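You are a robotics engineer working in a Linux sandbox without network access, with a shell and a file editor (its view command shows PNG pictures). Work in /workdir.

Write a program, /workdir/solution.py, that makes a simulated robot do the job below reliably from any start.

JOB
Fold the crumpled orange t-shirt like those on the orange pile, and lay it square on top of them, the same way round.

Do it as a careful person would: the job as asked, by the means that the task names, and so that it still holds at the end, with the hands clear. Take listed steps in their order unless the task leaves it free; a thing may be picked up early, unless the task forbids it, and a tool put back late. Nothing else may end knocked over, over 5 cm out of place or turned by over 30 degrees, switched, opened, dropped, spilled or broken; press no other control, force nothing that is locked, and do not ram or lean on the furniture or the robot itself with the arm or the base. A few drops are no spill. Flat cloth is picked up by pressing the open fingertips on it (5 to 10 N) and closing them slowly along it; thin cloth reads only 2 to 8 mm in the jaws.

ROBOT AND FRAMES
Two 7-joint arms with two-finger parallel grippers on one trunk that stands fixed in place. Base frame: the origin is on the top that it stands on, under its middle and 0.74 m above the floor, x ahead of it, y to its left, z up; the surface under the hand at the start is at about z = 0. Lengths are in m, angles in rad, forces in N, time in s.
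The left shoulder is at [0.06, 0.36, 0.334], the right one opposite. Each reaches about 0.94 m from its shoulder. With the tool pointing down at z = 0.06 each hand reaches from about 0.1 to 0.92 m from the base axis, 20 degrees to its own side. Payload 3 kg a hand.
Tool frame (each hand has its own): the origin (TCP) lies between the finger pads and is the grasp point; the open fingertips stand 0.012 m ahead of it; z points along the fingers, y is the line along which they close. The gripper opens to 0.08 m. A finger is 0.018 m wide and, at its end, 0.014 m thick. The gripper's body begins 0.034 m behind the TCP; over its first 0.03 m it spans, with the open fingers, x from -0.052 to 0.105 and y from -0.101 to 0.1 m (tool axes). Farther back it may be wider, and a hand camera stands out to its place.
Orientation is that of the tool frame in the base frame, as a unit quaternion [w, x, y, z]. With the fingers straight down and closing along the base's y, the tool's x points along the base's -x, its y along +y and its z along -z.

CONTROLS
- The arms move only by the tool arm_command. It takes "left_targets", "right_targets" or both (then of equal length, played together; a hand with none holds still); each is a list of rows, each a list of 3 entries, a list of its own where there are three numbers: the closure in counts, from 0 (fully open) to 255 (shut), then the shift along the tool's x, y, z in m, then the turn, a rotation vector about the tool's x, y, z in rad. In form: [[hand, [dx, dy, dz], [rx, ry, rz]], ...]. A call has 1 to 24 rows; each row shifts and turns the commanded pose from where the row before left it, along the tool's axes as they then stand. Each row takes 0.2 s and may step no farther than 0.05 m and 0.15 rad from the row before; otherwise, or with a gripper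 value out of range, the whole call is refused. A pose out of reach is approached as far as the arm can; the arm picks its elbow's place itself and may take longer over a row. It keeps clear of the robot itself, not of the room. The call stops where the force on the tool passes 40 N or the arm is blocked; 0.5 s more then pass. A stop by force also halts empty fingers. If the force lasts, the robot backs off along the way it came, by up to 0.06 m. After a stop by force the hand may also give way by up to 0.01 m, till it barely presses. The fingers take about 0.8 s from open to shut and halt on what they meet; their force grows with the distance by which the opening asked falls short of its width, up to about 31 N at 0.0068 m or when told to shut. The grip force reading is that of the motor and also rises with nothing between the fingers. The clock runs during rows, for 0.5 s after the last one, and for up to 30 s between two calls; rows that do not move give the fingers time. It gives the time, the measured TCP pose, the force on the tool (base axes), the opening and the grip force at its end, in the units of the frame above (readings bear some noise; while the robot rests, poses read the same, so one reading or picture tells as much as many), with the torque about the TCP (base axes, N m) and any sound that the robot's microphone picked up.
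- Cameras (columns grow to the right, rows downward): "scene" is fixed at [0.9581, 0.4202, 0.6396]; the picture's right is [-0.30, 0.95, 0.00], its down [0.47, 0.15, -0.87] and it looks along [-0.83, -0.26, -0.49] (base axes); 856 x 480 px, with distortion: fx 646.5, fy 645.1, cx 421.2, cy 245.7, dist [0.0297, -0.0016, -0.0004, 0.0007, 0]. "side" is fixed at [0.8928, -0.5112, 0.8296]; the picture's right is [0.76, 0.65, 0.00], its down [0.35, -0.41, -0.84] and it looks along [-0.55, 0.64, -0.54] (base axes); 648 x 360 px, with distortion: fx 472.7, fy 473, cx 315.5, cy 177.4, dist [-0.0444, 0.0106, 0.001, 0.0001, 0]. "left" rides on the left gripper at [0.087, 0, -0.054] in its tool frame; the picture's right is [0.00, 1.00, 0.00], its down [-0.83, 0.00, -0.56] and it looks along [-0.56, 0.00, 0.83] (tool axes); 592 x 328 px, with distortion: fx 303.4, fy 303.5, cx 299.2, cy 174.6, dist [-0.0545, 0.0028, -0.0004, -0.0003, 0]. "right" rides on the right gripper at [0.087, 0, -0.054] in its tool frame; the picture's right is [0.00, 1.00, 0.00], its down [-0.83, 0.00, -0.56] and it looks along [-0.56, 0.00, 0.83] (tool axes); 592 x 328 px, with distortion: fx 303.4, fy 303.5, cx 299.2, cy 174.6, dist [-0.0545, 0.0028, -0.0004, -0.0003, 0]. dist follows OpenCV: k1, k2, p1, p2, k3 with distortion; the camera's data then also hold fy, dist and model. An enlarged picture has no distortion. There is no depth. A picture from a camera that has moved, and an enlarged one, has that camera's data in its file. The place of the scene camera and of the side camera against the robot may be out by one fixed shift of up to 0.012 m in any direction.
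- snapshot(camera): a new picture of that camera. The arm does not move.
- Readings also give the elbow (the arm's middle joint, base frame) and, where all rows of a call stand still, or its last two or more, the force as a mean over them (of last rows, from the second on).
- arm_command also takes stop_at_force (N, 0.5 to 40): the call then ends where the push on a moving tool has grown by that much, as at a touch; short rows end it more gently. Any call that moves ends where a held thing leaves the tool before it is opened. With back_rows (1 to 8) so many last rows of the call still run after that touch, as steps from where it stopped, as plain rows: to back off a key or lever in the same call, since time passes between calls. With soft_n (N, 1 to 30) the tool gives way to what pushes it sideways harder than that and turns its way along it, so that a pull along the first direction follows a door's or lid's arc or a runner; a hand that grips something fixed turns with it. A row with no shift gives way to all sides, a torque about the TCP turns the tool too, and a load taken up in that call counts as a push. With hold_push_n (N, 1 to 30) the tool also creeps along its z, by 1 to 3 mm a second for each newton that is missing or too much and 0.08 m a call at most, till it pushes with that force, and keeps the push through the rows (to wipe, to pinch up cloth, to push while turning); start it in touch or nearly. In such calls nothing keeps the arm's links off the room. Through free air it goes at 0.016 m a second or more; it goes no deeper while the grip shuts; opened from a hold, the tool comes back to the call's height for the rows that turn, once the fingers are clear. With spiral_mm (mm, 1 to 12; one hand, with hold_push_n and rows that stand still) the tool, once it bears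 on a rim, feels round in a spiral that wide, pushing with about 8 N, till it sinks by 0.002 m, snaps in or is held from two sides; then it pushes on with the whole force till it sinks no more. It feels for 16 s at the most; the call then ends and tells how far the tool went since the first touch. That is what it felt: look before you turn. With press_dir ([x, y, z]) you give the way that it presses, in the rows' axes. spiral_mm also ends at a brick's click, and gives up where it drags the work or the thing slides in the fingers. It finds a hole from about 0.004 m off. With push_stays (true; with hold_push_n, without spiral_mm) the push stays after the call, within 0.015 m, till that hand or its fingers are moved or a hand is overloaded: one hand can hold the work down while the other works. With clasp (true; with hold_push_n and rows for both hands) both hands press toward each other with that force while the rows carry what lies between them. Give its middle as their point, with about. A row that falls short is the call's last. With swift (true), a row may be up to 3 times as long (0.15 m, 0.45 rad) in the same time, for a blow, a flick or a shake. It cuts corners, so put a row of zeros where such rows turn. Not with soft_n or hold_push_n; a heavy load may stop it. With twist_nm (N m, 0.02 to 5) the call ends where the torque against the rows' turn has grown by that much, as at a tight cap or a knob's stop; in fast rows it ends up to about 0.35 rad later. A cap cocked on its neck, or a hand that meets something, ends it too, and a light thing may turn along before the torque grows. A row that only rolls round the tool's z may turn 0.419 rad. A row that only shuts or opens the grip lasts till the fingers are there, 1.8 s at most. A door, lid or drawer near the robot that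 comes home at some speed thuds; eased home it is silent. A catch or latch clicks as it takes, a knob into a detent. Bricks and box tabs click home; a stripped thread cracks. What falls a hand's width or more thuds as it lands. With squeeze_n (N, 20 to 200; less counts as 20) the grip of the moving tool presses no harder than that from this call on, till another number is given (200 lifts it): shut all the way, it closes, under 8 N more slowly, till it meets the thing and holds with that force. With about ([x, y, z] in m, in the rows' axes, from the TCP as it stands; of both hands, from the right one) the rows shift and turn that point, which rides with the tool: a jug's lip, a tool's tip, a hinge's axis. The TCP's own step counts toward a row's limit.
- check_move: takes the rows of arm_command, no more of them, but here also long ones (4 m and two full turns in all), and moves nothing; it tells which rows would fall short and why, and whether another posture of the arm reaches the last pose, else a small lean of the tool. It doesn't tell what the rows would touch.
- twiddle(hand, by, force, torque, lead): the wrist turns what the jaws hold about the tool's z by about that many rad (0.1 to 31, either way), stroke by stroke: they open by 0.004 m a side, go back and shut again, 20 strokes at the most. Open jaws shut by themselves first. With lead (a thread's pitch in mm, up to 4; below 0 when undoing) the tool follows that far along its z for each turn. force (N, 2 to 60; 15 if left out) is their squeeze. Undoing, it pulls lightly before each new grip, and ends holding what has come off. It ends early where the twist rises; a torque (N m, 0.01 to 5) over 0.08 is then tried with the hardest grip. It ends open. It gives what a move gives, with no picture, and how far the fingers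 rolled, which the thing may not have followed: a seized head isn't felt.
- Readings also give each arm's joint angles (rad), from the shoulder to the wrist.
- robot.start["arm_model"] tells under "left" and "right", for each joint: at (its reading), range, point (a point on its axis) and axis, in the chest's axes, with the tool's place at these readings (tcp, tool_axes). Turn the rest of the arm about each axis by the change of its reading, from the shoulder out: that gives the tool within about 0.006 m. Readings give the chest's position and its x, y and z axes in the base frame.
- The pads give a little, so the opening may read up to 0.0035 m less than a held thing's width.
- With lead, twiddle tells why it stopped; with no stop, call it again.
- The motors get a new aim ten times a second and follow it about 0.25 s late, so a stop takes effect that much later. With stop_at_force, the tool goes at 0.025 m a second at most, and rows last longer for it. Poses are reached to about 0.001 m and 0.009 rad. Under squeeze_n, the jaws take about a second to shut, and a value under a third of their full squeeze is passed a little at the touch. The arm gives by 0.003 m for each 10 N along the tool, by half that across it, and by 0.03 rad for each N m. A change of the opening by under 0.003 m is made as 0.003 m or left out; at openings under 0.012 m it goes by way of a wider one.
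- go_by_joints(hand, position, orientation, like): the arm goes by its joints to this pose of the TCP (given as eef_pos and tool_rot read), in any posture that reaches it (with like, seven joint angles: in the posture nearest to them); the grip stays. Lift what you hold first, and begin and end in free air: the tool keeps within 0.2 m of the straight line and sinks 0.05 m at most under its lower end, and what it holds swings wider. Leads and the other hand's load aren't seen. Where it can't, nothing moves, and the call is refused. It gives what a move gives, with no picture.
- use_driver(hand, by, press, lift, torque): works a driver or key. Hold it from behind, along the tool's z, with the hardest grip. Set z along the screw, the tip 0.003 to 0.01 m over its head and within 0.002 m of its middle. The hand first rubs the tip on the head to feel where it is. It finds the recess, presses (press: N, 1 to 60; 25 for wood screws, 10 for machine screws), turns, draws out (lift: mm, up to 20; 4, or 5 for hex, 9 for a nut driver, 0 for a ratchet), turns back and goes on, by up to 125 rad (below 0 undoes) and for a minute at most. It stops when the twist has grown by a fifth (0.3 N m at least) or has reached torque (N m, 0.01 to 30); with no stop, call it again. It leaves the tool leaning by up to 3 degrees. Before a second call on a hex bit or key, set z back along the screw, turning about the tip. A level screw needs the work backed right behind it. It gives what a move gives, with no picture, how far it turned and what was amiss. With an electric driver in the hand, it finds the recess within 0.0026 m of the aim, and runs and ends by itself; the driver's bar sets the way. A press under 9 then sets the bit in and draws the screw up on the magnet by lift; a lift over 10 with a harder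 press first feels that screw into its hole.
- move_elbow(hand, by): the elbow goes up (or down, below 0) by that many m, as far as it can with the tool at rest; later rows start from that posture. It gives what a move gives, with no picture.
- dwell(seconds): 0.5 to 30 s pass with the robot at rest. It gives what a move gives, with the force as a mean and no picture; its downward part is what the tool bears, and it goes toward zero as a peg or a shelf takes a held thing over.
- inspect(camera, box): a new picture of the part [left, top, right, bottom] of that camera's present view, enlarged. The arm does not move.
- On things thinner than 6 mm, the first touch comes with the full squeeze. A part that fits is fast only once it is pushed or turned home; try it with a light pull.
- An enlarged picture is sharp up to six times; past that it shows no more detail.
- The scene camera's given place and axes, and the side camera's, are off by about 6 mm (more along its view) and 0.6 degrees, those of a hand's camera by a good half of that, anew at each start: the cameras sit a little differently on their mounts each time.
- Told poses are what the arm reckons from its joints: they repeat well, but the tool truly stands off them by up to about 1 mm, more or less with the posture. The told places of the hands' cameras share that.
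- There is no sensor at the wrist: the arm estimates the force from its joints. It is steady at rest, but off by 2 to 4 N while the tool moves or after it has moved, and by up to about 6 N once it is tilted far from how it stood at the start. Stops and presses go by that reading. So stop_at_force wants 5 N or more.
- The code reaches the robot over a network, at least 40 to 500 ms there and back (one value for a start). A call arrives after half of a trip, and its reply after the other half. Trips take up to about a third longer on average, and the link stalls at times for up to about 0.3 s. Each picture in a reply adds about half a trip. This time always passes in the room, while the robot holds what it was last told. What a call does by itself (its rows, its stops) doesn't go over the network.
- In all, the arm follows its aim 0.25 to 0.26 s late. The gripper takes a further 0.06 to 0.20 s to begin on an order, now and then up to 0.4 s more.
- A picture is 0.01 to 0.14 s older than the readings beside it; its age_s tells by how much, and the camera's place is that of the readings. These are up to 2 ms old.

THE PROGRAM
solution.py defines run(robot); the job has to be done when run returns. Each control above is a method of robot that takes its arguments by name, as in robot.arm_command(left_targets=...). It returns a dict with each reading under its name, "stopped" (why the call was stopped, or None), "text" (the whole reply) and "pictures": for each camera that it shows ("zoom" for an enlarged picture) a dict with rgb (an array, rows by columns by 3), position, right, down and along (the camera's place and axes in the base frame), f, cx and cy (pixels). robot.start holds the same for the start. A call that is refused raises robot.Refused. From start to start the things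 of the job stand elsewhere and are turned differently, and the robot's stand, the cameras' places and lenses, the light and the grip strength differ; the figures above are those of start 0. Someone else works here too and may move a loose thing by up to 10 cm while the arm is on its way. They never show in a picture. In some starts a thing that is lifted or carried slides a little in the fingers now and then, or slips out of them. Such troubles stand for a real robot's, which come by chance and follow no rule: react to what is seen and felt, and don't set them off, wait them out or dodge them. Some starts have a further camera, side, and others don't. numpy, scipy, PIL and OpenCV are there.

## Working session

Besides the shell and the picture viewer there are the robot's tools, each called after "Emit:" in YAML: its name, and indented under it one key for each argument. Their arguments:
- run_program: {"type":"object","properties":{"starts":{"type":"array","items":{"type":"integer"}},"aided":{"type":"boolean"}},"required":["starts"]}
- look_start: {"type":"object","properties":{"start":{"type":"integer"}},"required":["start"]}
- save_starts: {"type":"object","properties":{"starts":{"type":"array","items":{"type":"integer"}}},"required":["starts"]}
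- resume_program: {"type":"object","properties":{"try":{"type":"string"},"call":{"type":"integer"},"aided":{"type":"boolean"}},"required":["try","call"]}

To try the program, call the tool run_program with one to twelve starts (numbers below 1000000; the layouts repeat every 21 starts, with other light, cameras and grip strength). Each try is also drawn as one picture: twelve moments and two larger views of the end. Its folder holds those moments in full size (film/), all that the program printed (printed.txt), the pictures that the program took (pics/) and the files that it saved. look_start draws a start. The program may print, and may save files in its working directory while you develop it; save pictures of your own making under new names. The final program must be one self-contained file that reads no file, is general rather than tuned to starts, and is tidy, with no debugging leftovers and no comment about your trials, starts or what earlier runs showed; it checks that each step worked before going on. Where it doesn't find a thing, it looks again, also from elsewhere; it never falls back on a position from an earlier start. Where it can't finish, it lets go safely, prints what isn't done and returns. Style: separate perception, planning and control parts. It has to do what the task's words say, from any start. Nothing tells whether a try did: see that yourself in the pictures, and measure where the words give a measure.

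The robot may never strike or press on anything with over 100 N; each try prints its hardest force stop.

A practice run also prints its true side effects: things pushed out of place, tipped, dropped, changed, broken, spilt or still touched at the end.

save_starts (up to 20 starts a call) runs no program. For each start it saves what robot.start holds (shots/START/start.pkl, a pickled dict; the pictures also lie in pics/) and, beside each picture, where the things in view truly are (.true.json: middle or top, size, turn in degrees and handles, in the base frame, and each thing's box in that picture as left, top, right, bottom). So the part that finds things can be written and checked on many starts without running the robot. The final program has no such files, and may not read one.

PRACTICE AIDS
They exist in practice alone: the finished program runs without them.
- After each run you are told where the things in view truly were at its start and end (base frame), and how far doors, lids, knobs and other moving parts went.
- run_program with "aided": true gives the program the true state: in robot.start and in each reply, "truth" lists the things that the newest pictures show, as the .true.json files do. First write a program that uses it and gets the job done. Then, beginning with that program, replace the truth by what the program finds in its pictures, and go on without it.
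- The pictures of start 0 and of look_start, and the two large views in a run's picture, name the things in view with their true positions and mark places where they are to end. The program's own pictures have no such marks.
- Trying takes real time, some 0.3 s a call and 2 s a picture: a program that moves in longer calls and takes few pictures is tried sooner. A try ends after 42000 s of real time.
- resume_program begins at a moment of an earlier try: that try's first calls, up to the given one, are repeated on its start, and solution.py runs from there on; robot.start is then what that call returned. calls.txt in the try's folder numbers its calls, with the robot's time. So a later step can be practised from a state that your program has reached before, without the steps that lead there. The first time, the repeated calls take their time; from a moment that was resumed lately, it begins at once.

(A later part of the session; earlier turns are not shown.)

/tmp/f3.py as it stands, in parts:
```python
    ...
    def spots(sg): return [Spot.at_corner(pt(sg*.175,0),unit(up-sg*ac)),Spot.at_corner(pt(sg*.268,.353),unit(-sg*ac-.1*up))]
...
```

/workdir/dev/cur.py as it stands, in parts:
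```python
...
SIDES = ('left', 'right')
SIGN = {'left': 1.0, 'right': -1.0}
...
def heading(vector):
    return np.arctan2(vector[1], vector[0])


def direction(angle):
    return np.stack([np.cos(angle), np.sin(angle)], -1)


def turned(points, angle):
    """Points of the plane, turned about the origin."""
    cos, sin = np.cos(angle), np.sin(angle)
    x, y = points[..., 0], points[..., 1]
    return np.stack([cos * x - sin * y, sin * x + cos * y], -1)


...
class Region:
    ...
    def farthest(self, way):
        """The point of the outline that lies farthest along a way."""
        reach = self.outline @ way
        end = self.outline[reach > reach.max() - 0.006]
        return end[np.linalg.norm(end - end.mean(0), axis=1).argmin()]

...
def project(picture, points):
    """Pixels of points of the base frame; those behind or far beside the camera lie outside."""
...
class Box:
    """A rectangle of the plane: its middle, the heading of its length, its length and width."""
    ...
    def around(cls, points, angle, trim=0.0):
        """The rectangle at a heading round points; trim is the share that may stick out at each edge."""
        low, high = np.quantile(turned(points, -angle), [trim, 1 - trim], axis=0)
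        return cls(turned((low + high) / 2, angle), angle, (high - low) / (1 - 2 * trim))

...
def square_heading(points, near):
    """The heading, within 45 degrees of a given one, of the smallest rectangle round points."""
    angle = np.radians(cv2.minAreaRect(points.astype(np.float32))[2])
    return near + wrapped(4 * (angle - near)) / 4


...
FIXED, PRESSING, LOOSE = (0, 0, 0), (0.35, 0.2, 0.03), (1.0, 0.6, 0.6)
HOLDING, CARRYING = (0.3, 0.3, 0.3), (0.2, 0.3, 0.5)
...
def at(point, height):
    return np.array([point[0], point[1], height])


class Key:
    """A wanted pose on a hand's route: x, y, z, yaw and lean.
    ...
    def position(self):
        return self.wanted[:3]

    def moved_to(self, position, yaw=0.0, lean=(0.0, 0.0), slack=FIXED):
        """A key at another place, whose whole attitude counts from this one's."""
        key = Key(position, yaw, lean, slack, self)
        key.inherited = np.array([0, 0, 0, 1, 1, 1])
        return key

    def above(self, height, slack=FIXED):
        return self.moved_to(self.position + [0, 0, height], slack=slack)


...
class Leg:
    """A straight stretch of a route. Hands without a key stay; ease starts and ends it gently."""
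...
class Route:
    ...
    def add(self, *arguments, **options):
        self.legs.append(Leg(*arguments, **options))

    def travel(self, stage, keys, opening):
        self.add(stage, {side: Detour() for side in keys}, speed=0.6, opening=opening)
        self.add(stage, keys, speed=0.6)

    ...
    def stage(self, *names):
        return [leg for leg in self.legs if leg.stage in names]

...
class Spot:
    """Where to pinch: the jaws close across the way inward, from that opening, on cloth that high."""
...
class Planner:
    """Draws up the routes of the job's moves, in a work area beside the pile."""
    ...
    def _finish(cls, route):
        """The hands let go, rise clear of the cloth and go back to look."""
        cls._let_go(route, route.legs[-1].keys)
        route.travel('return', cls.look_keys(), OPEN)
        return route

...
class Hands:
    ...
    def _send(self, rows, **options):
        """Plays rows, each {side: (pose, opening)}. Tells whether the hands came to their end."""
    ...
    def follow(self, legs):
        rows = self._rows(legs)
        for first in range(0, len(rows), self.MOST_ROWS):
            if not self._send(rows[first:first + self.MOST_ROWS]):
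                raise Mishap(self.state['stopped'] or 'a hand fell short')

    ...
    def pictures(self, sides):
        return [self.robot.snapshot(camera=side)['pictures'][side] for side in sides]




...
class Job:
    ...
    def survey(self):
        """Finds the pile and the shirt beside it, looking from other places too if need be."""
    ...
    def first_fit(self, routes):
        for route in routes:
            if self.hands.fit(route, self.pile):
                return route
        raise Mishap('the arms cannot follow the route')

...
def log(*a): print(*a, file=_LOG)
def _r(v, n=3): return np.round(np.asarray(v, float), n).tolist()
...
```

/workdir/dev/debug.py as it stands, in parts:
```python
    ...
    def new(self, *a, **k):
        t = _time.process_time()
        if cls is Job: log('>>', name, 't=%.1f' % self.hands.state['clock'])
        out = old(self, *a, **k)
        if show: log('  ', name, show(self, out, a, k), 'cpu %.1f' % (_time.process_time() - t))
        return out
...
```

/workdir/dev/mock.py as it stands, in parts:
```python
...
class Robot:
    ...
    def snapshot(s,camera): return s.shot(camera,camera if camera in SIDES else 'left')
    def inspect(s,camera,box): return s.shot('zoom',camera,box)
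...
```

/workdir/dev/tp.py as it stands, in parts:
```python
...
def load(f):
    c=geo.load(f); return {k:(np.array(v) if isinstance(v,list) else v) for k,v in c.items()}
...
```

View /workdir/pics/o.png

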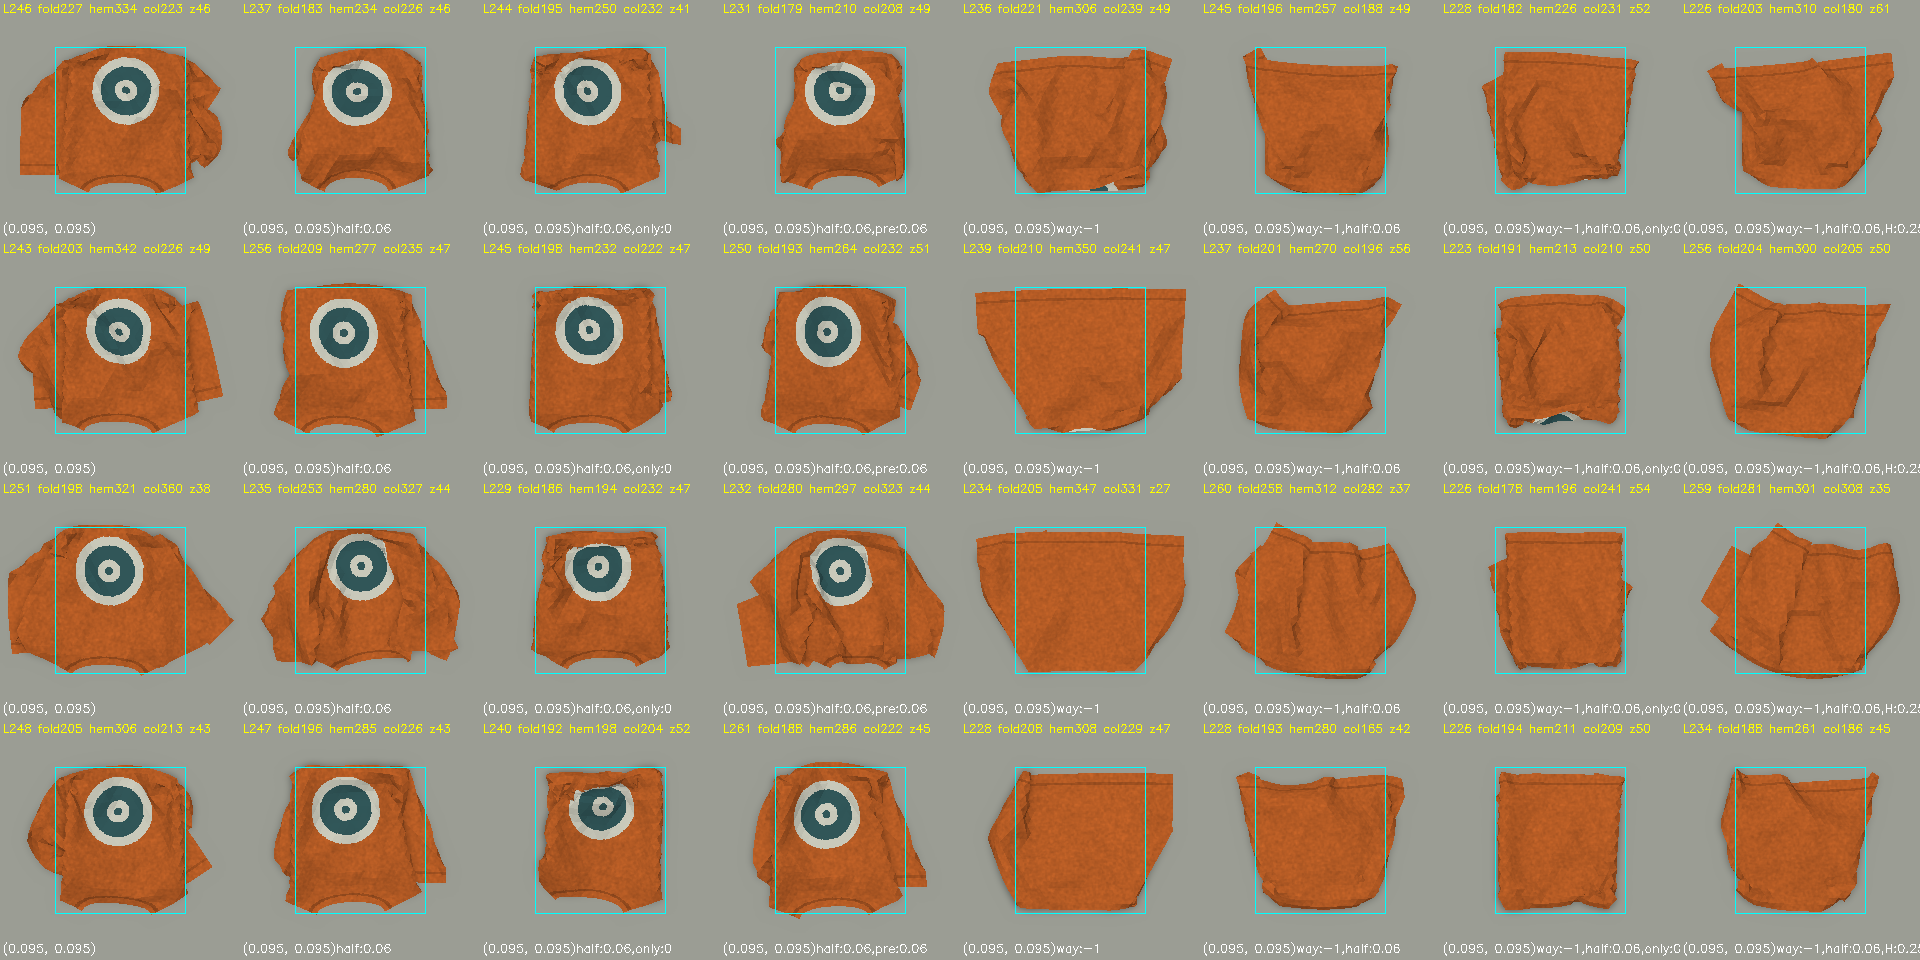

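```bash
cd /workdir; python3 - <<'E'
import cv2,numpy as np
d='runs/012_start3/pics/'
a=cv2.imread(d+'084_side.png')[190:330,255:465]; b=cv2.imread(d+'087_side.png')[130:280,280:460]; c=cv2.imread(d+'086_scene.png')[270:480,360:620]
ims=[cv2.resize(i,None,fx=620/i.shape[0],fy=620/i.shape[0],interpolation=cv2.INTER_CUBIC) for i in(a,b,c)]
cv2.imwrite('pics/a.png',np.hstack(ims))
E
```

```text
(no output)
```

View /workdir/pics/a.png

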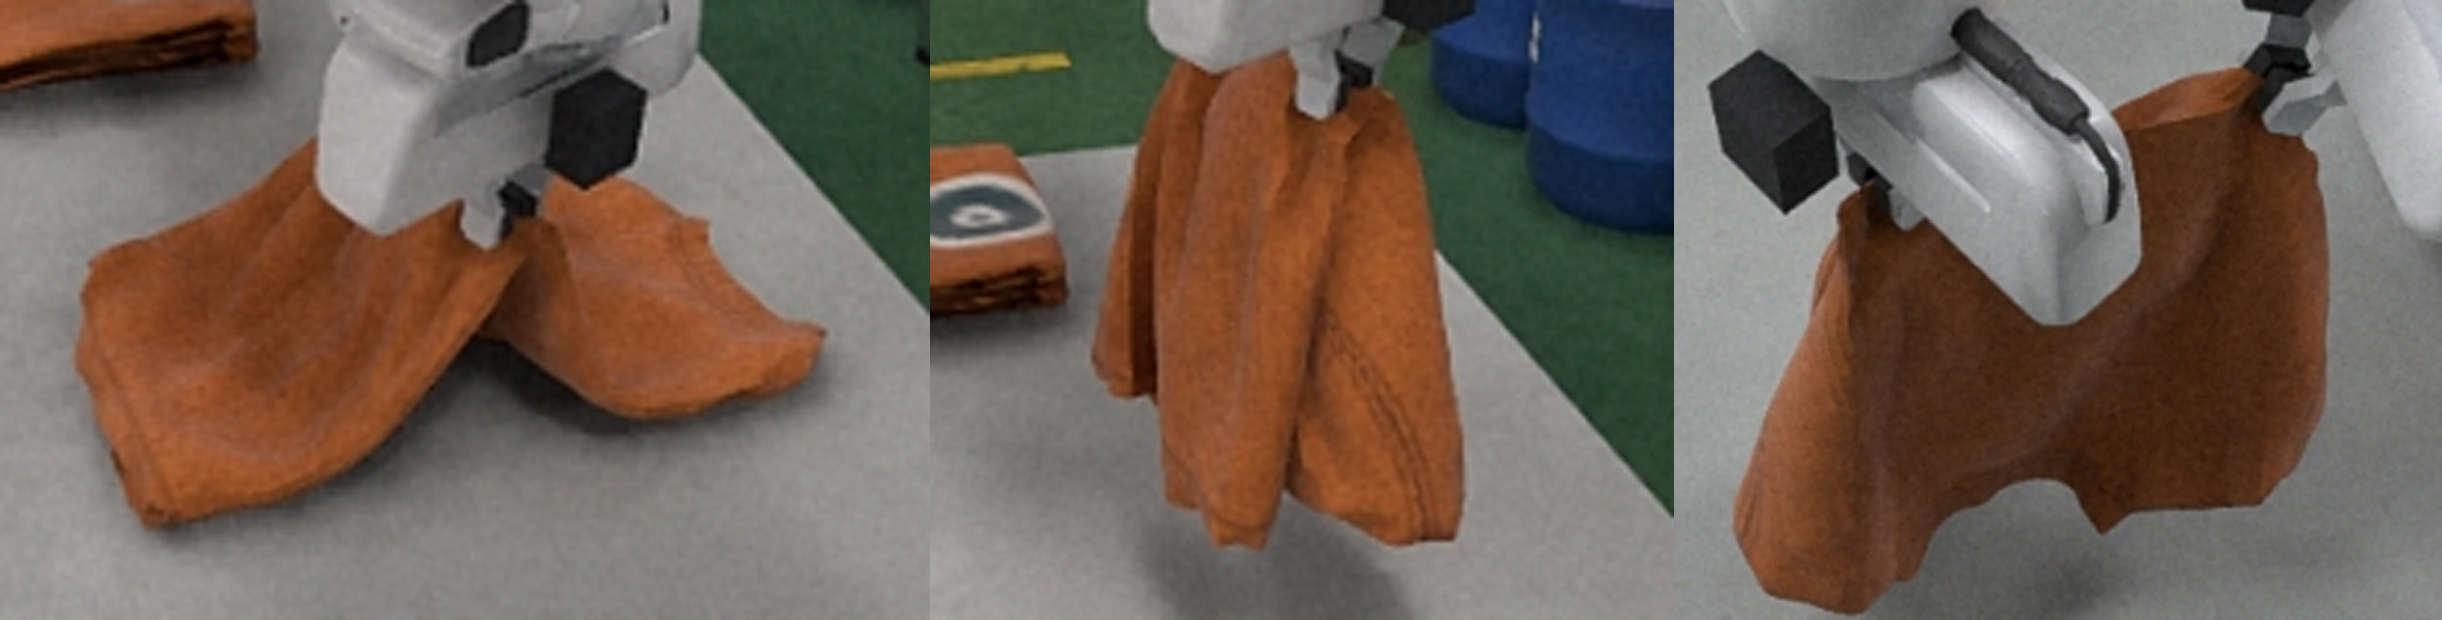

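```bash
cd /workdir; cat > dev/x2.py <<'E'

# ---- experiment helpers
def zoom(job, point, half=0.16):
    r = job.hands.robot
    try:
        if not hasattr(job, 'sidecam'): job.sidecam = r.snapshot(camera='side')['pictures']['side']
        p = job.sidecam; u, v = project(p, np.array(point, float)); s = p['f'] * half / np.linalg.norm(np.array(point) - p['position'])
        r.inspect(camera='side', box=[int(max(u - s, 0)), int(max(v - s * .6, 0)), int(min(u + s, 647)), int(min(v + s * .6, 359))])
    except Exception as e: log('zoom failed', e)
def shift(job, deltas, speed=0.2, opening=None):
    leg = Leg('x', dict.fromkeys(deltas), speed, opening); leg.poses = {s: job.hands.aim[s] + np.pad(np.array(d, float), (0, 6 - len(d))) for s, d in deltas.items()}
    job.hands.follow([leg])
def both(d): return {s: np.array(d, float) * [1, SIGN[s], 1] for s in SIDES}
def press(job, force, steps=1, wait=3):
    h = job.hands; w = dict(h.opening)
    h._send([{s: (h.aim[s], w[s]) for s in SIDES}] * wait + [{s: (h.aim[s], w[s] * (1 - i / steps)) for s in SIDES} for i in range(1, steps + 1)], hold_push_n=force)
def reach(job, spots, leans, z=0.021):
    route = Route()
    grasps = {s: Key(at(p.point, z), heading(p.inward), leans[s], slack=(0.1, 0.1, 0.03)) for s, p in spots.items()}
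    route.travel('reach', {s: k.above(0.1, HOLDING) for s, k in grasps.items()}, max(p.opening for p in spots.values()))
    route.add('reach', {s: k.above(0.03) for s, k in grasps.items()}, speed=0.35); route.add('reach', grasps, speed=0.15)
    route.add('x', {s: k.above(0.2, HOLDING) for s, k in grasps.items()})
    job.hands.follow(job.first_fit([route]).stage('reach'))
def strip_of(job):
    region = job.survey()[0]; box = Box.around(region.points, square_heading(region.points, 0.0), trim=0.02)
    log('box', _r(box.centre), _r(box.angle), _r(box.size)); return region, box
def goto(job, steps):
    route = Route(); now = {s: Key(p[:3], p[3], p[4:], FIXED) for s, p in job.hands.aim.items()}
    for x, z, lean, speed in steps:
        route.add('lay', {s: now[s].moved_to([now[s].position[0] + x, now[s].position[1], z], lean=(-lean, 0), slack=CARRYING) for s in SIDES}, speed=speed)
    job.first_fit([Planner._finish(route)]); return route
def run(robot):
    try: experiment(Job(robot))
    except Mishap as m: print('mishap', m)
E
cat > dev/x3.py <<'E'
def experiment(job):
    region, box = strip_of(job); up = direction(box.angle); left = turned(up, np.pi / 2)
    m = box.centre + up * ((region.farthest(up) - box.centre) @ up - 0.24)
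    reach(job, {s: Spot(m + SIGN[s] * left * 0.06, left, opening=0.08) for s in SIDES}, {s: -SIGN[s] * left * 0.2 for s in SIDES}, 0.024)
    press(job, 10, steps=1)
    shift(job, both([0, 0, 0.07])); job.hands.pictures(SIDES); zoom(job, [*m, 0.04])
    shift(job, both([0, 0, -0.04])); shift(job, both([0, 0, 0]), opening=0.08); shift(job, both([0, 0, 0]), opening=0.06); job.hands.pictures(SIDES)
    shift(job, both([0, 0, -0.02]), speed=0.1)
    press(job, 10, steps=1)
    shift(job, both([0, 0, 0.07])); job.hands.pictures(SIDES); zoom(job, [*m, 0.04])
    route = goto(job, [(0.08, 0.29, 0, 0.2), (0.08, 0.25, 0, 0.2), (-0.11, 0.07, -0.2, 0.2), (-0.17, 0.035, -0.2, 0.12)])
    job.hands.follow(route.legs[:1]); zoom(job, [m[0] + 0.08, m[1], 0.17], 0.26); job.hands.follow(route.legs[1:])
    strip_of(job)
E
cat dev/cur.py dev/x2.py dev/x3.py > dev/x.py; cat > dev/mockstrip.py <<'E'
E
cat dev/x.py > dev/xm.py; cat >> dev/xm.py <<'E'
_r0=run
def run(robot):
    robot.c.x[:]=np.load('/workdir/dev/heaps/strip4_0.006_1_0.5_0.5_0.095_0.095.npy'); _r0(robot)
E
time python3 dev/runlocal.py 3 -f dev/xm.py -k "dict(bendk=.006,layers=1,h=.014,flat=(.43,0,1.5708,True))"; cat local/3/log.txt | cut -c1-170 | grep -v own_corners; cat local/3/warn.txt | head
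```

```text
3 sim 38s busy 32s real 21s {'ok': False, 'edges': [-47, -389, -76, -371], 'neck': [-31, -352], 'top': 1.021, 'zmax': 0.055} warn 0 |  
>> survey t=0.0
   fit ok cost 0.0 n=12 T=4 worst [0.0, 0.0, 0.0, 0.0, 0.0, 0.0] at leg 0.5 cpu 0.1
   _send 4 rows t=1.9 real=0 ok {}
        l p=[0.363, 0.2, 0.64] F=[0.9, -1.5, -1.2] w=0.0800 q=[0.3, -0.3, 0.1, 1.5, 0.2, 2.2, 0.4]
        r p=[0.363, -0.2, 0.64] F=[-2.7, -3.0, -0.1] w=0.0800 q=[0.3, -0.3, 0.0, 1.5, 0.2, 2.2, 0.4]
   settle left t=1.9 q=[0.3, -0.3, 0.1, 1.5, 0.2, 2.2, 0.4] p=[0.363, 0.2, 0.64, 0.0, -0.35, 0.0] cpu 0.0
   settle right t=1.9 q=[0.3, -0.3, 0.0, 1.5, 0.2, 2.2, 0.4] p=[0.363, -0.2, 0.64, 0.0, -0.35, 0.0] cpu 0.0
   survey pile [0.373, 0.384] 0.7 [0.235, 0.203] print [0.436, 0.386] cpu 1.4
variant (7, 7) 2 0.05
box [0.445, -0.005] 0.009 [0.455, 0.194]
   fit ok cost 0.0 n=30 T=10 worst [0.0, 0.0, 0.0, 0.0, 0.0, 0.0, 0.0, 0.0] at leg 0.3 cpu 0.2
   _send 9 rows t=7.2 real=2 ok {}
        l p=[0.43, 0.055, 0.024] F=[-0.5, -2.4, -1.3] w=0.0800 q=[0.5, 0.5, 0.2, 2.5, 0.5, 0.1, -1.4]
        r p=[0.431, -0.065, 0.024] F=[-1.9, -2.8, -0.4] w=0.0800 q=[0.5, 0.5, 0.2, 2.5, 0.6, 0.1, -1.5]
   _send 4 rows t=9.7 real=3 ok {'hold_push_n': 10}
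        l p=[0.43, 0.052, 0.014] F=[-1.8, -4.3, -0.7] w=0.0080 q=[0.5, 0.5, 0.2, 2.5, 0.5, 0.1, -1.4]
        r p=[0.431, -0.062, 0.014] F=[-2.8, -1.5, 1.0] w=0.0068 q=[0.5, 0.5, 0.2, 2.5, 0.7, 0.1, -1.5]
   _send 2 rows t=11.1 real=4 ok {}
        l p=[0.43, 0.052, 0.08] F=[-1.6, -1.9, -1.3] w=0.0080 q=[0.6, 0.3, 0.2, 2.5, 0.5, 0.2, -1.3]
        r p=[0.43, -0.062, 0.08] F=[-2.3, -2.3, -1.6] w=0.0068 q=[0.6, 0.3, 0.1, 2.5, 0.6, 0.2, -1.4]
zoom failed 'side'
   _send 1 rows t=14.6 real=6 ok {}
        l p=[0.43, 0.052, 0.041] F=[-1.5, -2.8, -1.4] w=0.0080 q=[0.5, 0.4, 0.2, 2.5, 0.5, 0.1, -1.4]
        r p=[0.431, -0.062, 0.041] F=[-1.7, -2.8, -1.7] w=0.0068 q=[0.6, 0.4, 0.1, 2.5, 0.6, 0.2, -1.5]
   _send 1 rows t=16.5 real=7 ok {}
        l p=[0.43, 0.052, 0.04] F=[-0.4, -2.1, -1.7] w=0.0800 q=[0.5, 0.4, 0.2, 2.5, 0.5, 0.1, -1.4]
        r p=[0.431, -0.062, 0.04] F=[-2.8, -3.2, -2.4] w=0.0800 q=[0.6, 0.4, 0.1, 2.5, 0.6, 0.2, -1.5]
   _send 1 rows t=17.8 real=7 ok {}
        l p=[0.43, 0.052, 0.04] F=[-0.9, -0.6, -0.2] w=0.0599 q=[0.5, 0.4, 0.2, 2.5, 0.5, 0.1, -1.4]
        r p=[0.431, -0.062, 0.04] F=[-2.4, -3.1, -0.3] w=0.0599 q=[0.6, 0.4, 0.1, 2.5, 0.6, 0.2, -1.5]
   _send 1 rows t=20.4 real=8 ok {}
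        l p=[0.43, 0.052, 0.021] F=[-0.8, -1.5, -1.4] w=0.0599 q=[0.5, 0.5, 0.2, 2.5, 0.5, 0.1, -1.4]
        r p=[0.431, -0.062, 0.021] F=[-2.0, -3.2, -1.8] w=0.0599 q=[0.5, 0.5, 0.2, 2.5, 0.7, 0.1, -1.5]
   _send 4 rows t=22.7 real=10 ok {'hold_push_n': 10}
        l p=[0.43, 0.05, 0.014] F=[-0.1, -2.9, -2.3] w=0.0120 q=[0.5, 0.5, 0.2, 2.4, 0.5, 0.1, -1.4]
        r p=[0.43, -0.06, 0.014] F=[-3.4, -2.1, -1.4] w=0.0120 q=[0.5, 0.5, 0.2, 2.4, 0.7, 0.1, -1.5]
   _send 2 rows t=24.1 real=11 ok {}
        l p=[0.43, 0.05, 0.08] F=[-0.3, -1.6, -3.6] w=0.0120 q=[0.6, 0.3, 0.1, 2.5, 0.5, 0.2, -1.3]
        r p=[0.43, -0.06, 0.08] F=[-4.0, -0.8, -1.5] w=0.0120 q=[0.6, 0.3, 0.1, 2.5, 0.6, 0.3, -1.4]
zoom failed 'side'
   fit ok cost 1.6 n=42 T=17 worst [0.1, 0.5, 0.6, 0.0, 0.0, 0.0, 0.0, 0.0] at leg 3.0 cpu 0.4
   _send 6 rows t=28.3 real=13 ok {}
        l p=[0.509, 0.05, 0.286] F=[-1.1, -2.5, -2.9] w=0.0120 q=[0.5, -0.0, 0.0, 2.2, 0.3, 0.8, -1.2]
        r p=[0.51, -0.061, 0.286] F=[-3.4, -1.6, -2.1] w=0.0120 q=[0.6, -0.0, -0.1, 2.3, 0.3, 0.8, -1.2]
zoom failed 'side'
   _send 20 rows t=34.0 real=17 ok {}
        l p=[0.363, 0.2, 0.636] F=[-1.1, -2.4, -0.8] w=0.0800 q=[0.4, -0.3, -0.0, 1.6, 0.2, 2.2, 0.5]
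        r p=[0.363, -0.2, 0.636] F=[-1.1, -1.7, -0.9] w=0.0800 q=[-0.7, -0.5, 0.7, 1.5, 0.4, 2.3, 0.1]
>> survey t=34.0
   settle left t=34.0 q=[0.4, -0.3, -0.0, 1.6, 0.2, 2.2, 0.5] p=[0.363, 0.2, 0.64, 0.0, -0.35, 0.0] cpu 0.0
   settle right t=36.0 q=[0.5, -0.3, -0.1, 1.5, 0.1, 2.2, 0.5] p=[0.363, -0.2, 0.64, 0.0, -0.35, 0.0] cpu 1.0
   survey pile [0.373, 0.384] 0.6 [0.235, 0.203] print [0.436, 0.386] cpu 3.4
box [0.318, 0.005] 0.0 [0.196, 0.215]
real	0m22.598s
user	0m22.200s
sys	0m0.340s
```

```bash
cd /workdir; cp dev/x.py solution.py
```

```text
(no output)
```

Emit:
resume_program:
  try: "012_start3"
  call: 56
  aided: true

```text
start 3: the program ran to its end; ended at 184 s after 20 calls; force stops 0; side effects: club tee is still touched; picture: runs/013_start3/film.png
truly, at the start (base frame, m): orange t-shirt middle [0.347, -0.057, 0.032], its own corners (two of the hem, then the upper outer ends) [[0.316, -0.003, 0.002], [0.343, -0.074, 0.001], [0.307, -0.162, 0.007], [0.273, -0.073, 0.013]], the middle of its top edge [0.303, -0.171, 0.004], 19% lying open; folded orange t-shirt middle [0.369, 0.378, 0.031], turned 91.0 degrees
truly, at the end (base frame, m): orange t-shirt middle [0.439, 0.013, 0.042], its own corners (two of the hem, then the upper outer ends) [[0.302, -0.009, 0.002], [0.334, 0.047, 0.01], [0.498, -0.001, 0.018], [0.492, 0.059, 0.001]], the middle of its top edge [0.579, 0.01, 0.002], 30% lying open; folded orange t-shirt middle [0.369, 0.378, 0.031], turned 91.0 degrees; folded orange t-shirt middle [0.371, 0.386, 0.01], turned 89.0 degrees
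mishap the arms cannot follow the route
```

```bash
cd /workdir; cat runs/013_start3/log.txt | cut -c1-200; ls runs/013_start3/pics/*.png
```

```text
>> survey t=159.3
   settle left t=159.3 q=[0.5, -0.3, -0.1, 1.5, 0.1, 2.2, 0.5] p=[0.363, 0.2, 0.64, 0.0, -0.35, -0.004] cpu 0.0
   settle right t=159.3 q=[0.5, -0.3, -0.1, 1.6, 0.1, 2.2, 0.5] p=[0.362, -0.198, 0.638, 0.006, -0.344, -0.007] cpu 0.0
   survey pile [0.367, 0.388] 0.0 [0.226, 0.196] print [0.435, 0.383] cpu 1.6
variant (7, 7) 2 0.05
box [0.437, 0.015] 0.059 [0.463, 0.187]
   fit ok cost 0.4 n=30 T=10 worst [0.0, 0.0, 0.2, 0.0, 0.0, 0.0, 0.0, 0.0] at leg 4.0 cpu 0.2
   _send 10 rows t=165.0 real=581 ok {}
        l p=[0.43, 0.076, 0.024] F=[0.7, -1.3, -0.2] w=0.0795 q=[0.3, 0.5, 0.3, 2.5, 0.1, 0.1, -1.0]
        r p=[0.435, -0.044, 0.024] F=[-1.3, 0.6, -0.1] w=0.0796 q=[0.6, 0.5, 0.1, 2.4, 0.6, 0.2, -1.5]
        [{'top_z': 0.029, 'own_corners': [[0.208, -0.006, 0.002], [0.241, 0.042, 0.011], [0.585, 0.005, 0.015], [0.583, 0.065, 0.001]], 'neck': [0.668, 0.01, 0.002]}] cpu 0.0
   _send 4 rows t=171.3 real=820 ok {'hold_push_n': 10}
        l p=[0.431, 0.075, 0.017] F=[1.6, 0.0, 10.0] w=0.0083 q=[0.3, 0.5, 0.3, 2.5, 0.0, 0.1, -1.0]
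        r p=[0.436, -0.042, 0.018] F=[-0.5, -0.1, 8.5] w=0.0067 q=[0.6, 0.5, 0.2, 2.4, 0.6, 0.1, -1.5]
        [{'top_z': 0.039, 'own_corners': [[0.243, -0.009, 0.002], [0.277, 0.045, 0.011], [0.554, -0.001, 0.015], [0.553, 0.059, 0.001]], 'neck': [0.635, 0.006, 0.002]}] cpu 0.2
   _send 2 rows t=172.5 real=860 ok {}
        l p=[0.429, 0.075, 0.081] F=[0.7, 0.3, -1.2] w=0.0079 q=[0.2, 0.3, 0.4, 2.6, 0.1, 0.2, -1.0]
        r p=[0.435, -0.042, 0.084] F=[-0.5, 0.3, -0.7] w=0.0067 q=[0.7, 0.3, 0.1, 2.5, 0.5, 0.3, -1.4]
        [{'top_z': 0.103, 'own_corners': [[0.262, -0.009, 0.002], [0.295, 0.044, 0.011], [0.533, 0.001, 0.016], [0.53, 0.062, 0.001]], 'neck': [0.618, 0.009, 0.002]}] cpu 0.0
   _send 1 rows t=174.7 real=933 ok {}
        l p=[0.43, 0.075, 0.041] F=[0.8, 0.4, -0.4] w=0.0079 q=[0.3, 0.4, 0.3, 2.5, 0.0, 0.1, -1.0]
        r p=[0.435, -0.042, 0.044] F=[-0.1, 0.8, -0.9] w=0.0067 q=[0.6, 0.4, 0.1, 2.4, 0.6, 0.2, -1.4]
        [{'top_z': 0.063, 'own_corners': [[0.262, -0.009, 0.002], [0.294, 0.044, 0.011], [0.533, 0.001, 0.016], [0.532, 0.061, 0.001]], 'neck': [0.618, 0.009, 0.002]}] cpu 0.0
   _send 1 rows t=176.2 real=968 ok {}
        l p=[0.429, 0.075, 0.041] F=[0.9, 0.3, -0.5] w=0.0800 q=[0.3, 0.4, 0.3, 2.5, 0.0, 0.1, -1.0]
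        r p=[0.435, -0.042, 0.044] F=[-0.5, 0.8, -1.1] w=0.0796 q=[0.6, 0.4, 0.1, 2.4, 0.6, 0.2, -1.4]
        [{'top_z': 0.062, 'own_corners': [[0.262, -0.009, 0.002], [0.294, 0.044, 0.011], [0.533, 0.001, 0.016], [0.532, 0.061, 0.001]], 'neck': [0.618, 0.009, 0.002]}] cpu 0.0
   _send 1 rows t=177.3 real=988 ok {}
        l p=[0.429, 0.075, 0.041] F=[0.8, 0.3, -0.5] w=0.0600 q=[0.3, 0.4, 0.3, 2.5, 0.0, 0.1, -1.0]
        r p=[0.435, -0.042, 0.043] F=[-0.7, 0.9, -1.0] w=0.0597 q=[0.6, 0.4, 0.1, 2.4, 0.6, 0.2, -1.4]
        [{'top_z': 0.062, 'own_corners': [[0.262, -0.009, 0.002], [0.294, 0.044, 0.011], [0.533, 0.001, 0.016], [0.532, 0.061, 0.001]], 'neck': [0.618, 0.009, 0.002]}] cpu 0.0
   _send 1 rows t=178.8 real=1021 ok {}
        l p=[0.43, 0.075, 0.021] F=[-0.3, 0.3, 0.8] w=0.0600 q=[0.3, 0.5, 0.3, 2.5, 0.0, 0.1, -1.0]
        r p=[0.435, -0.042, 0.024] F=[-1.9, 1.0, -0.4] w=0.0597 q=[0.6, 0.5, 0.2, 2.4, 0.6, 0.2, -1.5]
        [{'top_z': 0.063, 'own_corners': [[0.262, -0.009, 0.002], [0.294, 0.044, 0.011], [0.533, 0.001, 0.016], [0.532, 0.061, 0.001]], 'neck': [0.618, 0.009, 0.002]}] cpu 0.0
   _send 4 rows t=181.7 real=1134 ok {'hold_push_n': 10}
        l p=[0.431, 0.074, 0.018] F=[-0.2, -1.5, 9.0] w=0.0076 q=[0.3, 0.5, 0.3, 2.5, 0.0, 0.1, -1.0]
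        r p=[0.436, -0.04, 0.018] F=[-1.5, -0.5, 11.2] w=0.0073 q=[0.6, 0.5, 0.2, 2.4, 0.6, 0.1, -1.5]
        [{'top_z': 0.064, 'own_corners': [[0.284, -0.012, 0.002], [0.318, 0.045, 0.01], [0.518, -0.003, 0.015], [0.519, 0.06, 0.001]], 'neck': [0.597, 0.009, 0.002]}] cpu 0.1
   _send 2 rows t=183.0 real=1182 ok {}
        l p=[0.429, 0.075, 0.084] F=[0.4, -0.1, -0.6] w=0.0076 q=[0.2, 0.3, 0.4, 2.6, 0.1, 0.2, -1.0]
        r p=[0.435, -0.04, 0.083] F=[-0.9, -0.2, 0.2] w=0.0072 q=[0.6, 0.3, 0.1, 2.5, 0.5, 0.3, -1.3]
        [{'top_z': 0.129, 'own_corners': [[0.302, -0.009, 0.002], [0.334, 0.047, 0.01], [0.498, -0.001, 0.018], [0.492, 0.059, 0.001]], 'neck': [0.579, 0.01, 0.002]}] cpu 0.1
   fit NONE cost 58.0 n=42 T=16 worst [2.3, 5.4, 1.8, 0.0, 0.0, 0.0, 0.0, 0.0] at leg 7.0 cpu 0.4
runs/013_start3/pics/080_right.png
runs/013_start3/pics/081_left.png
runs/013_start3/pics/082_right.png
runs/013_start3/pics/087_left.png
runs/013_start3/pics/088_right.png
runs/013_start3/pics/089_side.png
runs/013_start3/pics/090_zoom.png
runs/013_start3/pics/094_left.png
runs/013_start3/pics/095_right.png
runs/013_start3/pics/100_left.png
runs/013_start3/pics/101_right.png
runs/013_start3/pics/102_zoom.png
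```

```bash
cd /workdir; ls; ls runs | tail -30; ls runs/013_start3 runs/013_start3/pics | head -80; wc -l src/*.py dev/*.py
```

```text
dev
local
pics
runs
shots
solution.py
src
start0
005_start16
005_start18
005_start2
005_start9
006_start0
006_start1
006_start2
006_start20
006_start7
006_start8
007_start1
007_start11
007_start12
007_start3
007_start4
007_start9
008_start0
008_start1
008_start2
008_start20
009_start0
009_start1
009_start11
009_start12
009_start3
009_start4
010_start3
011_start12
012_start3
013_start3
runs/013_start3:
calls.txt
film
film.png
log.txt
pics
printed.txt
solution.py

runs/013_start3/pics:
080_right.json
080_right.png
081_left.json
081_left.png
082_right.json
082_right.png
087_left.json
087_left.png
088_right.json
088_right.png
089_side.json
089_side.png
090_zoom.json
090_zoom.png
094_left.json
094_left.png
095_right.json
095_right.png
100_left.json
100_left.png
101_right.json
101_right.png
102_zoom.json
102_zoom.png
    78 src/a_head.py
   310 src/b_percept.py
   526 src/c_plan.py
   114 src/d_control.py
   235 src/e_job.py
  1263 dev/clean.py
   175 dev/cloth.py
  1326 dev/cur.py
    63 dev/debug.py
    16 dev/e1.py
    25 dev/e2.py
    90 dev/e3.py
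    53 dev/e4.py
    28 dev/geo.py
    25 dev/h2.py
   169 dev/jit.py
    24 dev/k1.py
    19 dev/k10.py
    38 dev/k2.py
    32 dev/k3.py
    34 dev/k4.py
    21 dev/k5.py
    34 dev/k6.py
    31 dev/k7.py
     9 dev/k8.py
    36 dev/k9.py
    58 dev/kin.py
    13 dev/lay2.py
    55 dev/lib0.py
   223 dev/mock.py
     0 dev/mockstrip.py
    14 dev/ov.py
    35 dev/probe8.py
    19 dev/runlocal.py
     8 dev/sheet.py
  1326 dev/solution_009.py
    77 dev/study.py
    12 dev/t.py
    15 dev/tops.py
    35 dev/tp.py
  1373 dev/x.py
    56 dev/x1.py
    34 dev/x2.py
    13 dev/x3.py
  1376 dev/xm.py
  9516 total
```

```bash
cd /workdir; cat dev/x3.py; cat dev/x2.py; cat runs/013_start3/printed.txt | tail -30
```

```text
def experiment(job):
    region, box = strip_of(job); up = direction(box.angle); left = turned(up, np.pi / 2)
    m = box.centre + up * ((region.farthest(up) - box.centre) @ up - 0.24)
    reach(job, {s: Spot(m + SIGN[s] * left * 0.06, left, opening=0.08) for s in SIDES}, {s: -SIGN[s] * left * 0.2 for s in SIDES}, 0.024)
    press(job, 10, steps=1)
    shift(job, both([0, 0, 0.07])); job.hands.pictures(SIDES); zoom(job, [*m, 0.04])
    shift(job, both([0, 0, -0.04])); shift(job, both([0, 0, 0]), opening=0.08); shift(job, both([0, 0, 0]), opening=0.06); job.hands.pictures(SIDES)
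    shift(job, both([0, 0, -0.02]), speed=0.1)
    press(job, 10, steps=1)
    shift(job, both([0, 0, 0.07])); job.hands.pictures(SIDES); zoom(job, [*m, 0.04])
    route = goto(job, [(0.08, 0.29, 0, 0.2), (0.08, 0.25, 0, 0.2), (-0.11, 0.07, -0.2, 0.2), (-0.17, 0.035, -0.2, 0.12)])
    job.hands.follow(route.legs[:1]); zoom(job, [m[0] + 0.08, m[1], 0.17], 0.26); job.hands.follow(route.legs[1:])
    strip_of(job)

# ---- experiment helpers
def zoom(job, point, half=0.16):
    r = job.hands.robot
    try:
        if not hasattr(job, 'sidecam'): job.sidecam = r.snapshot(camera='side')['pictures']['side']
        p = job.sidecam; u, v = project(p, np.array(point, float)); s = p['f'] * half / np.linalg.norm(np.array(point) - p['position'])
        r.inspect(camera='side', box=[int(max(u - s, 0)), int(max(v - s * .6, 0)), int(min(u + s, 647)), int(min(v + s * .6, 359))])
    except Exception as e: log('zoom failed', e)
def shift(job, deltas, speed=0.2, opening=None):
    leg = Leg('x', dict.fromkeys(deltas), speed, opening); leg.poses = {s: job.hands.aim[s] + np.pad(np.array(d, float), (0, 6 - len(d))) for s, d in deltas.items()}
    job.hands.follow([leg])
def both(d): return {s: np.array(d, float) * [1, SIGN[s], 1] for s in SIDES}
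def press(job, force, steps=1, wait=3):
    h = job.hands; w = dict(h.opening)
    h._send([{s: (h.aim[s], w[s]) for s in SIDES}] * wait + [{s: (h.aim[s], w[s] * (1 - i / steps)) for s in SIDES} for i in range(1, steps + 1)], hold_push_n=force)
def reach(job, spots, leans, z=0.021):
    route = Route()
    grasps = {s: Key(at(p.point, z), heading(p.inward), leans[s], slack=(0.1, 0.1, 0.03)) for s, p in spots.items()}
    route.travel('reach', {s: k.above(0.1, HOLDING) for s, k in grasps.items()}, max(p.opening for p in spots.values()))
    route.add('reach', {s: k.above(0.03) for s, k in grasps.items()}, speed=0.35); route.add('reach', grasps, speed=0.15)
    route.add('x', {s: k.above(0.2, HOLDING) for s, k in grasps.items()})
    job.hands.follow(job.first_fit([route]).stage('reach'))
def strip_of(job):
    region = job.survey()[0]; box = Box.around(region.points, square_heading(region.points, 0.0), trim=0.02)
    log('box', _r(box.centre), _r(box.angle), _r(box.size)); return region, box
def goto(job, steps):
    route = Route(); now = {s: Key(p[:3], p[3], p[4:], FIXED) for s, p in job.hands.aim.items()}
    for x, z, lean, speed in steps:
        route.add('lay', {s: now[s].moved_to([now[s].position[0] + x, now[s].position[1], z], lean=(-lean, 0), slack=CARRYING) for s in SIDES}, speed=speed)
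    job.first_fit([Planner._finish(route)]); return route
def run(robot):
    try: experiment(Job(robot))
    except Mishap as m: print('mishap', m)
mishap the arms cannot follow the route
```

```bash
cd /workdir; python3 -c "
from PIL import Image
import glob
fs=['087_left','088_right','090_zoom','094_left','095_right','102_zoom']
ims=[Image.open(f'runs/013_start3/pics/{f}.png').convert('RGB').resize((592,340)) for f in fs]
W=Image.new('RGB',(592*3,680))
for i,m in enumerate(ims): W.paste(m,((i%3)*592,(i//3)*340))
W.save('pics/o.png')
"
```

```text
(no output)
```

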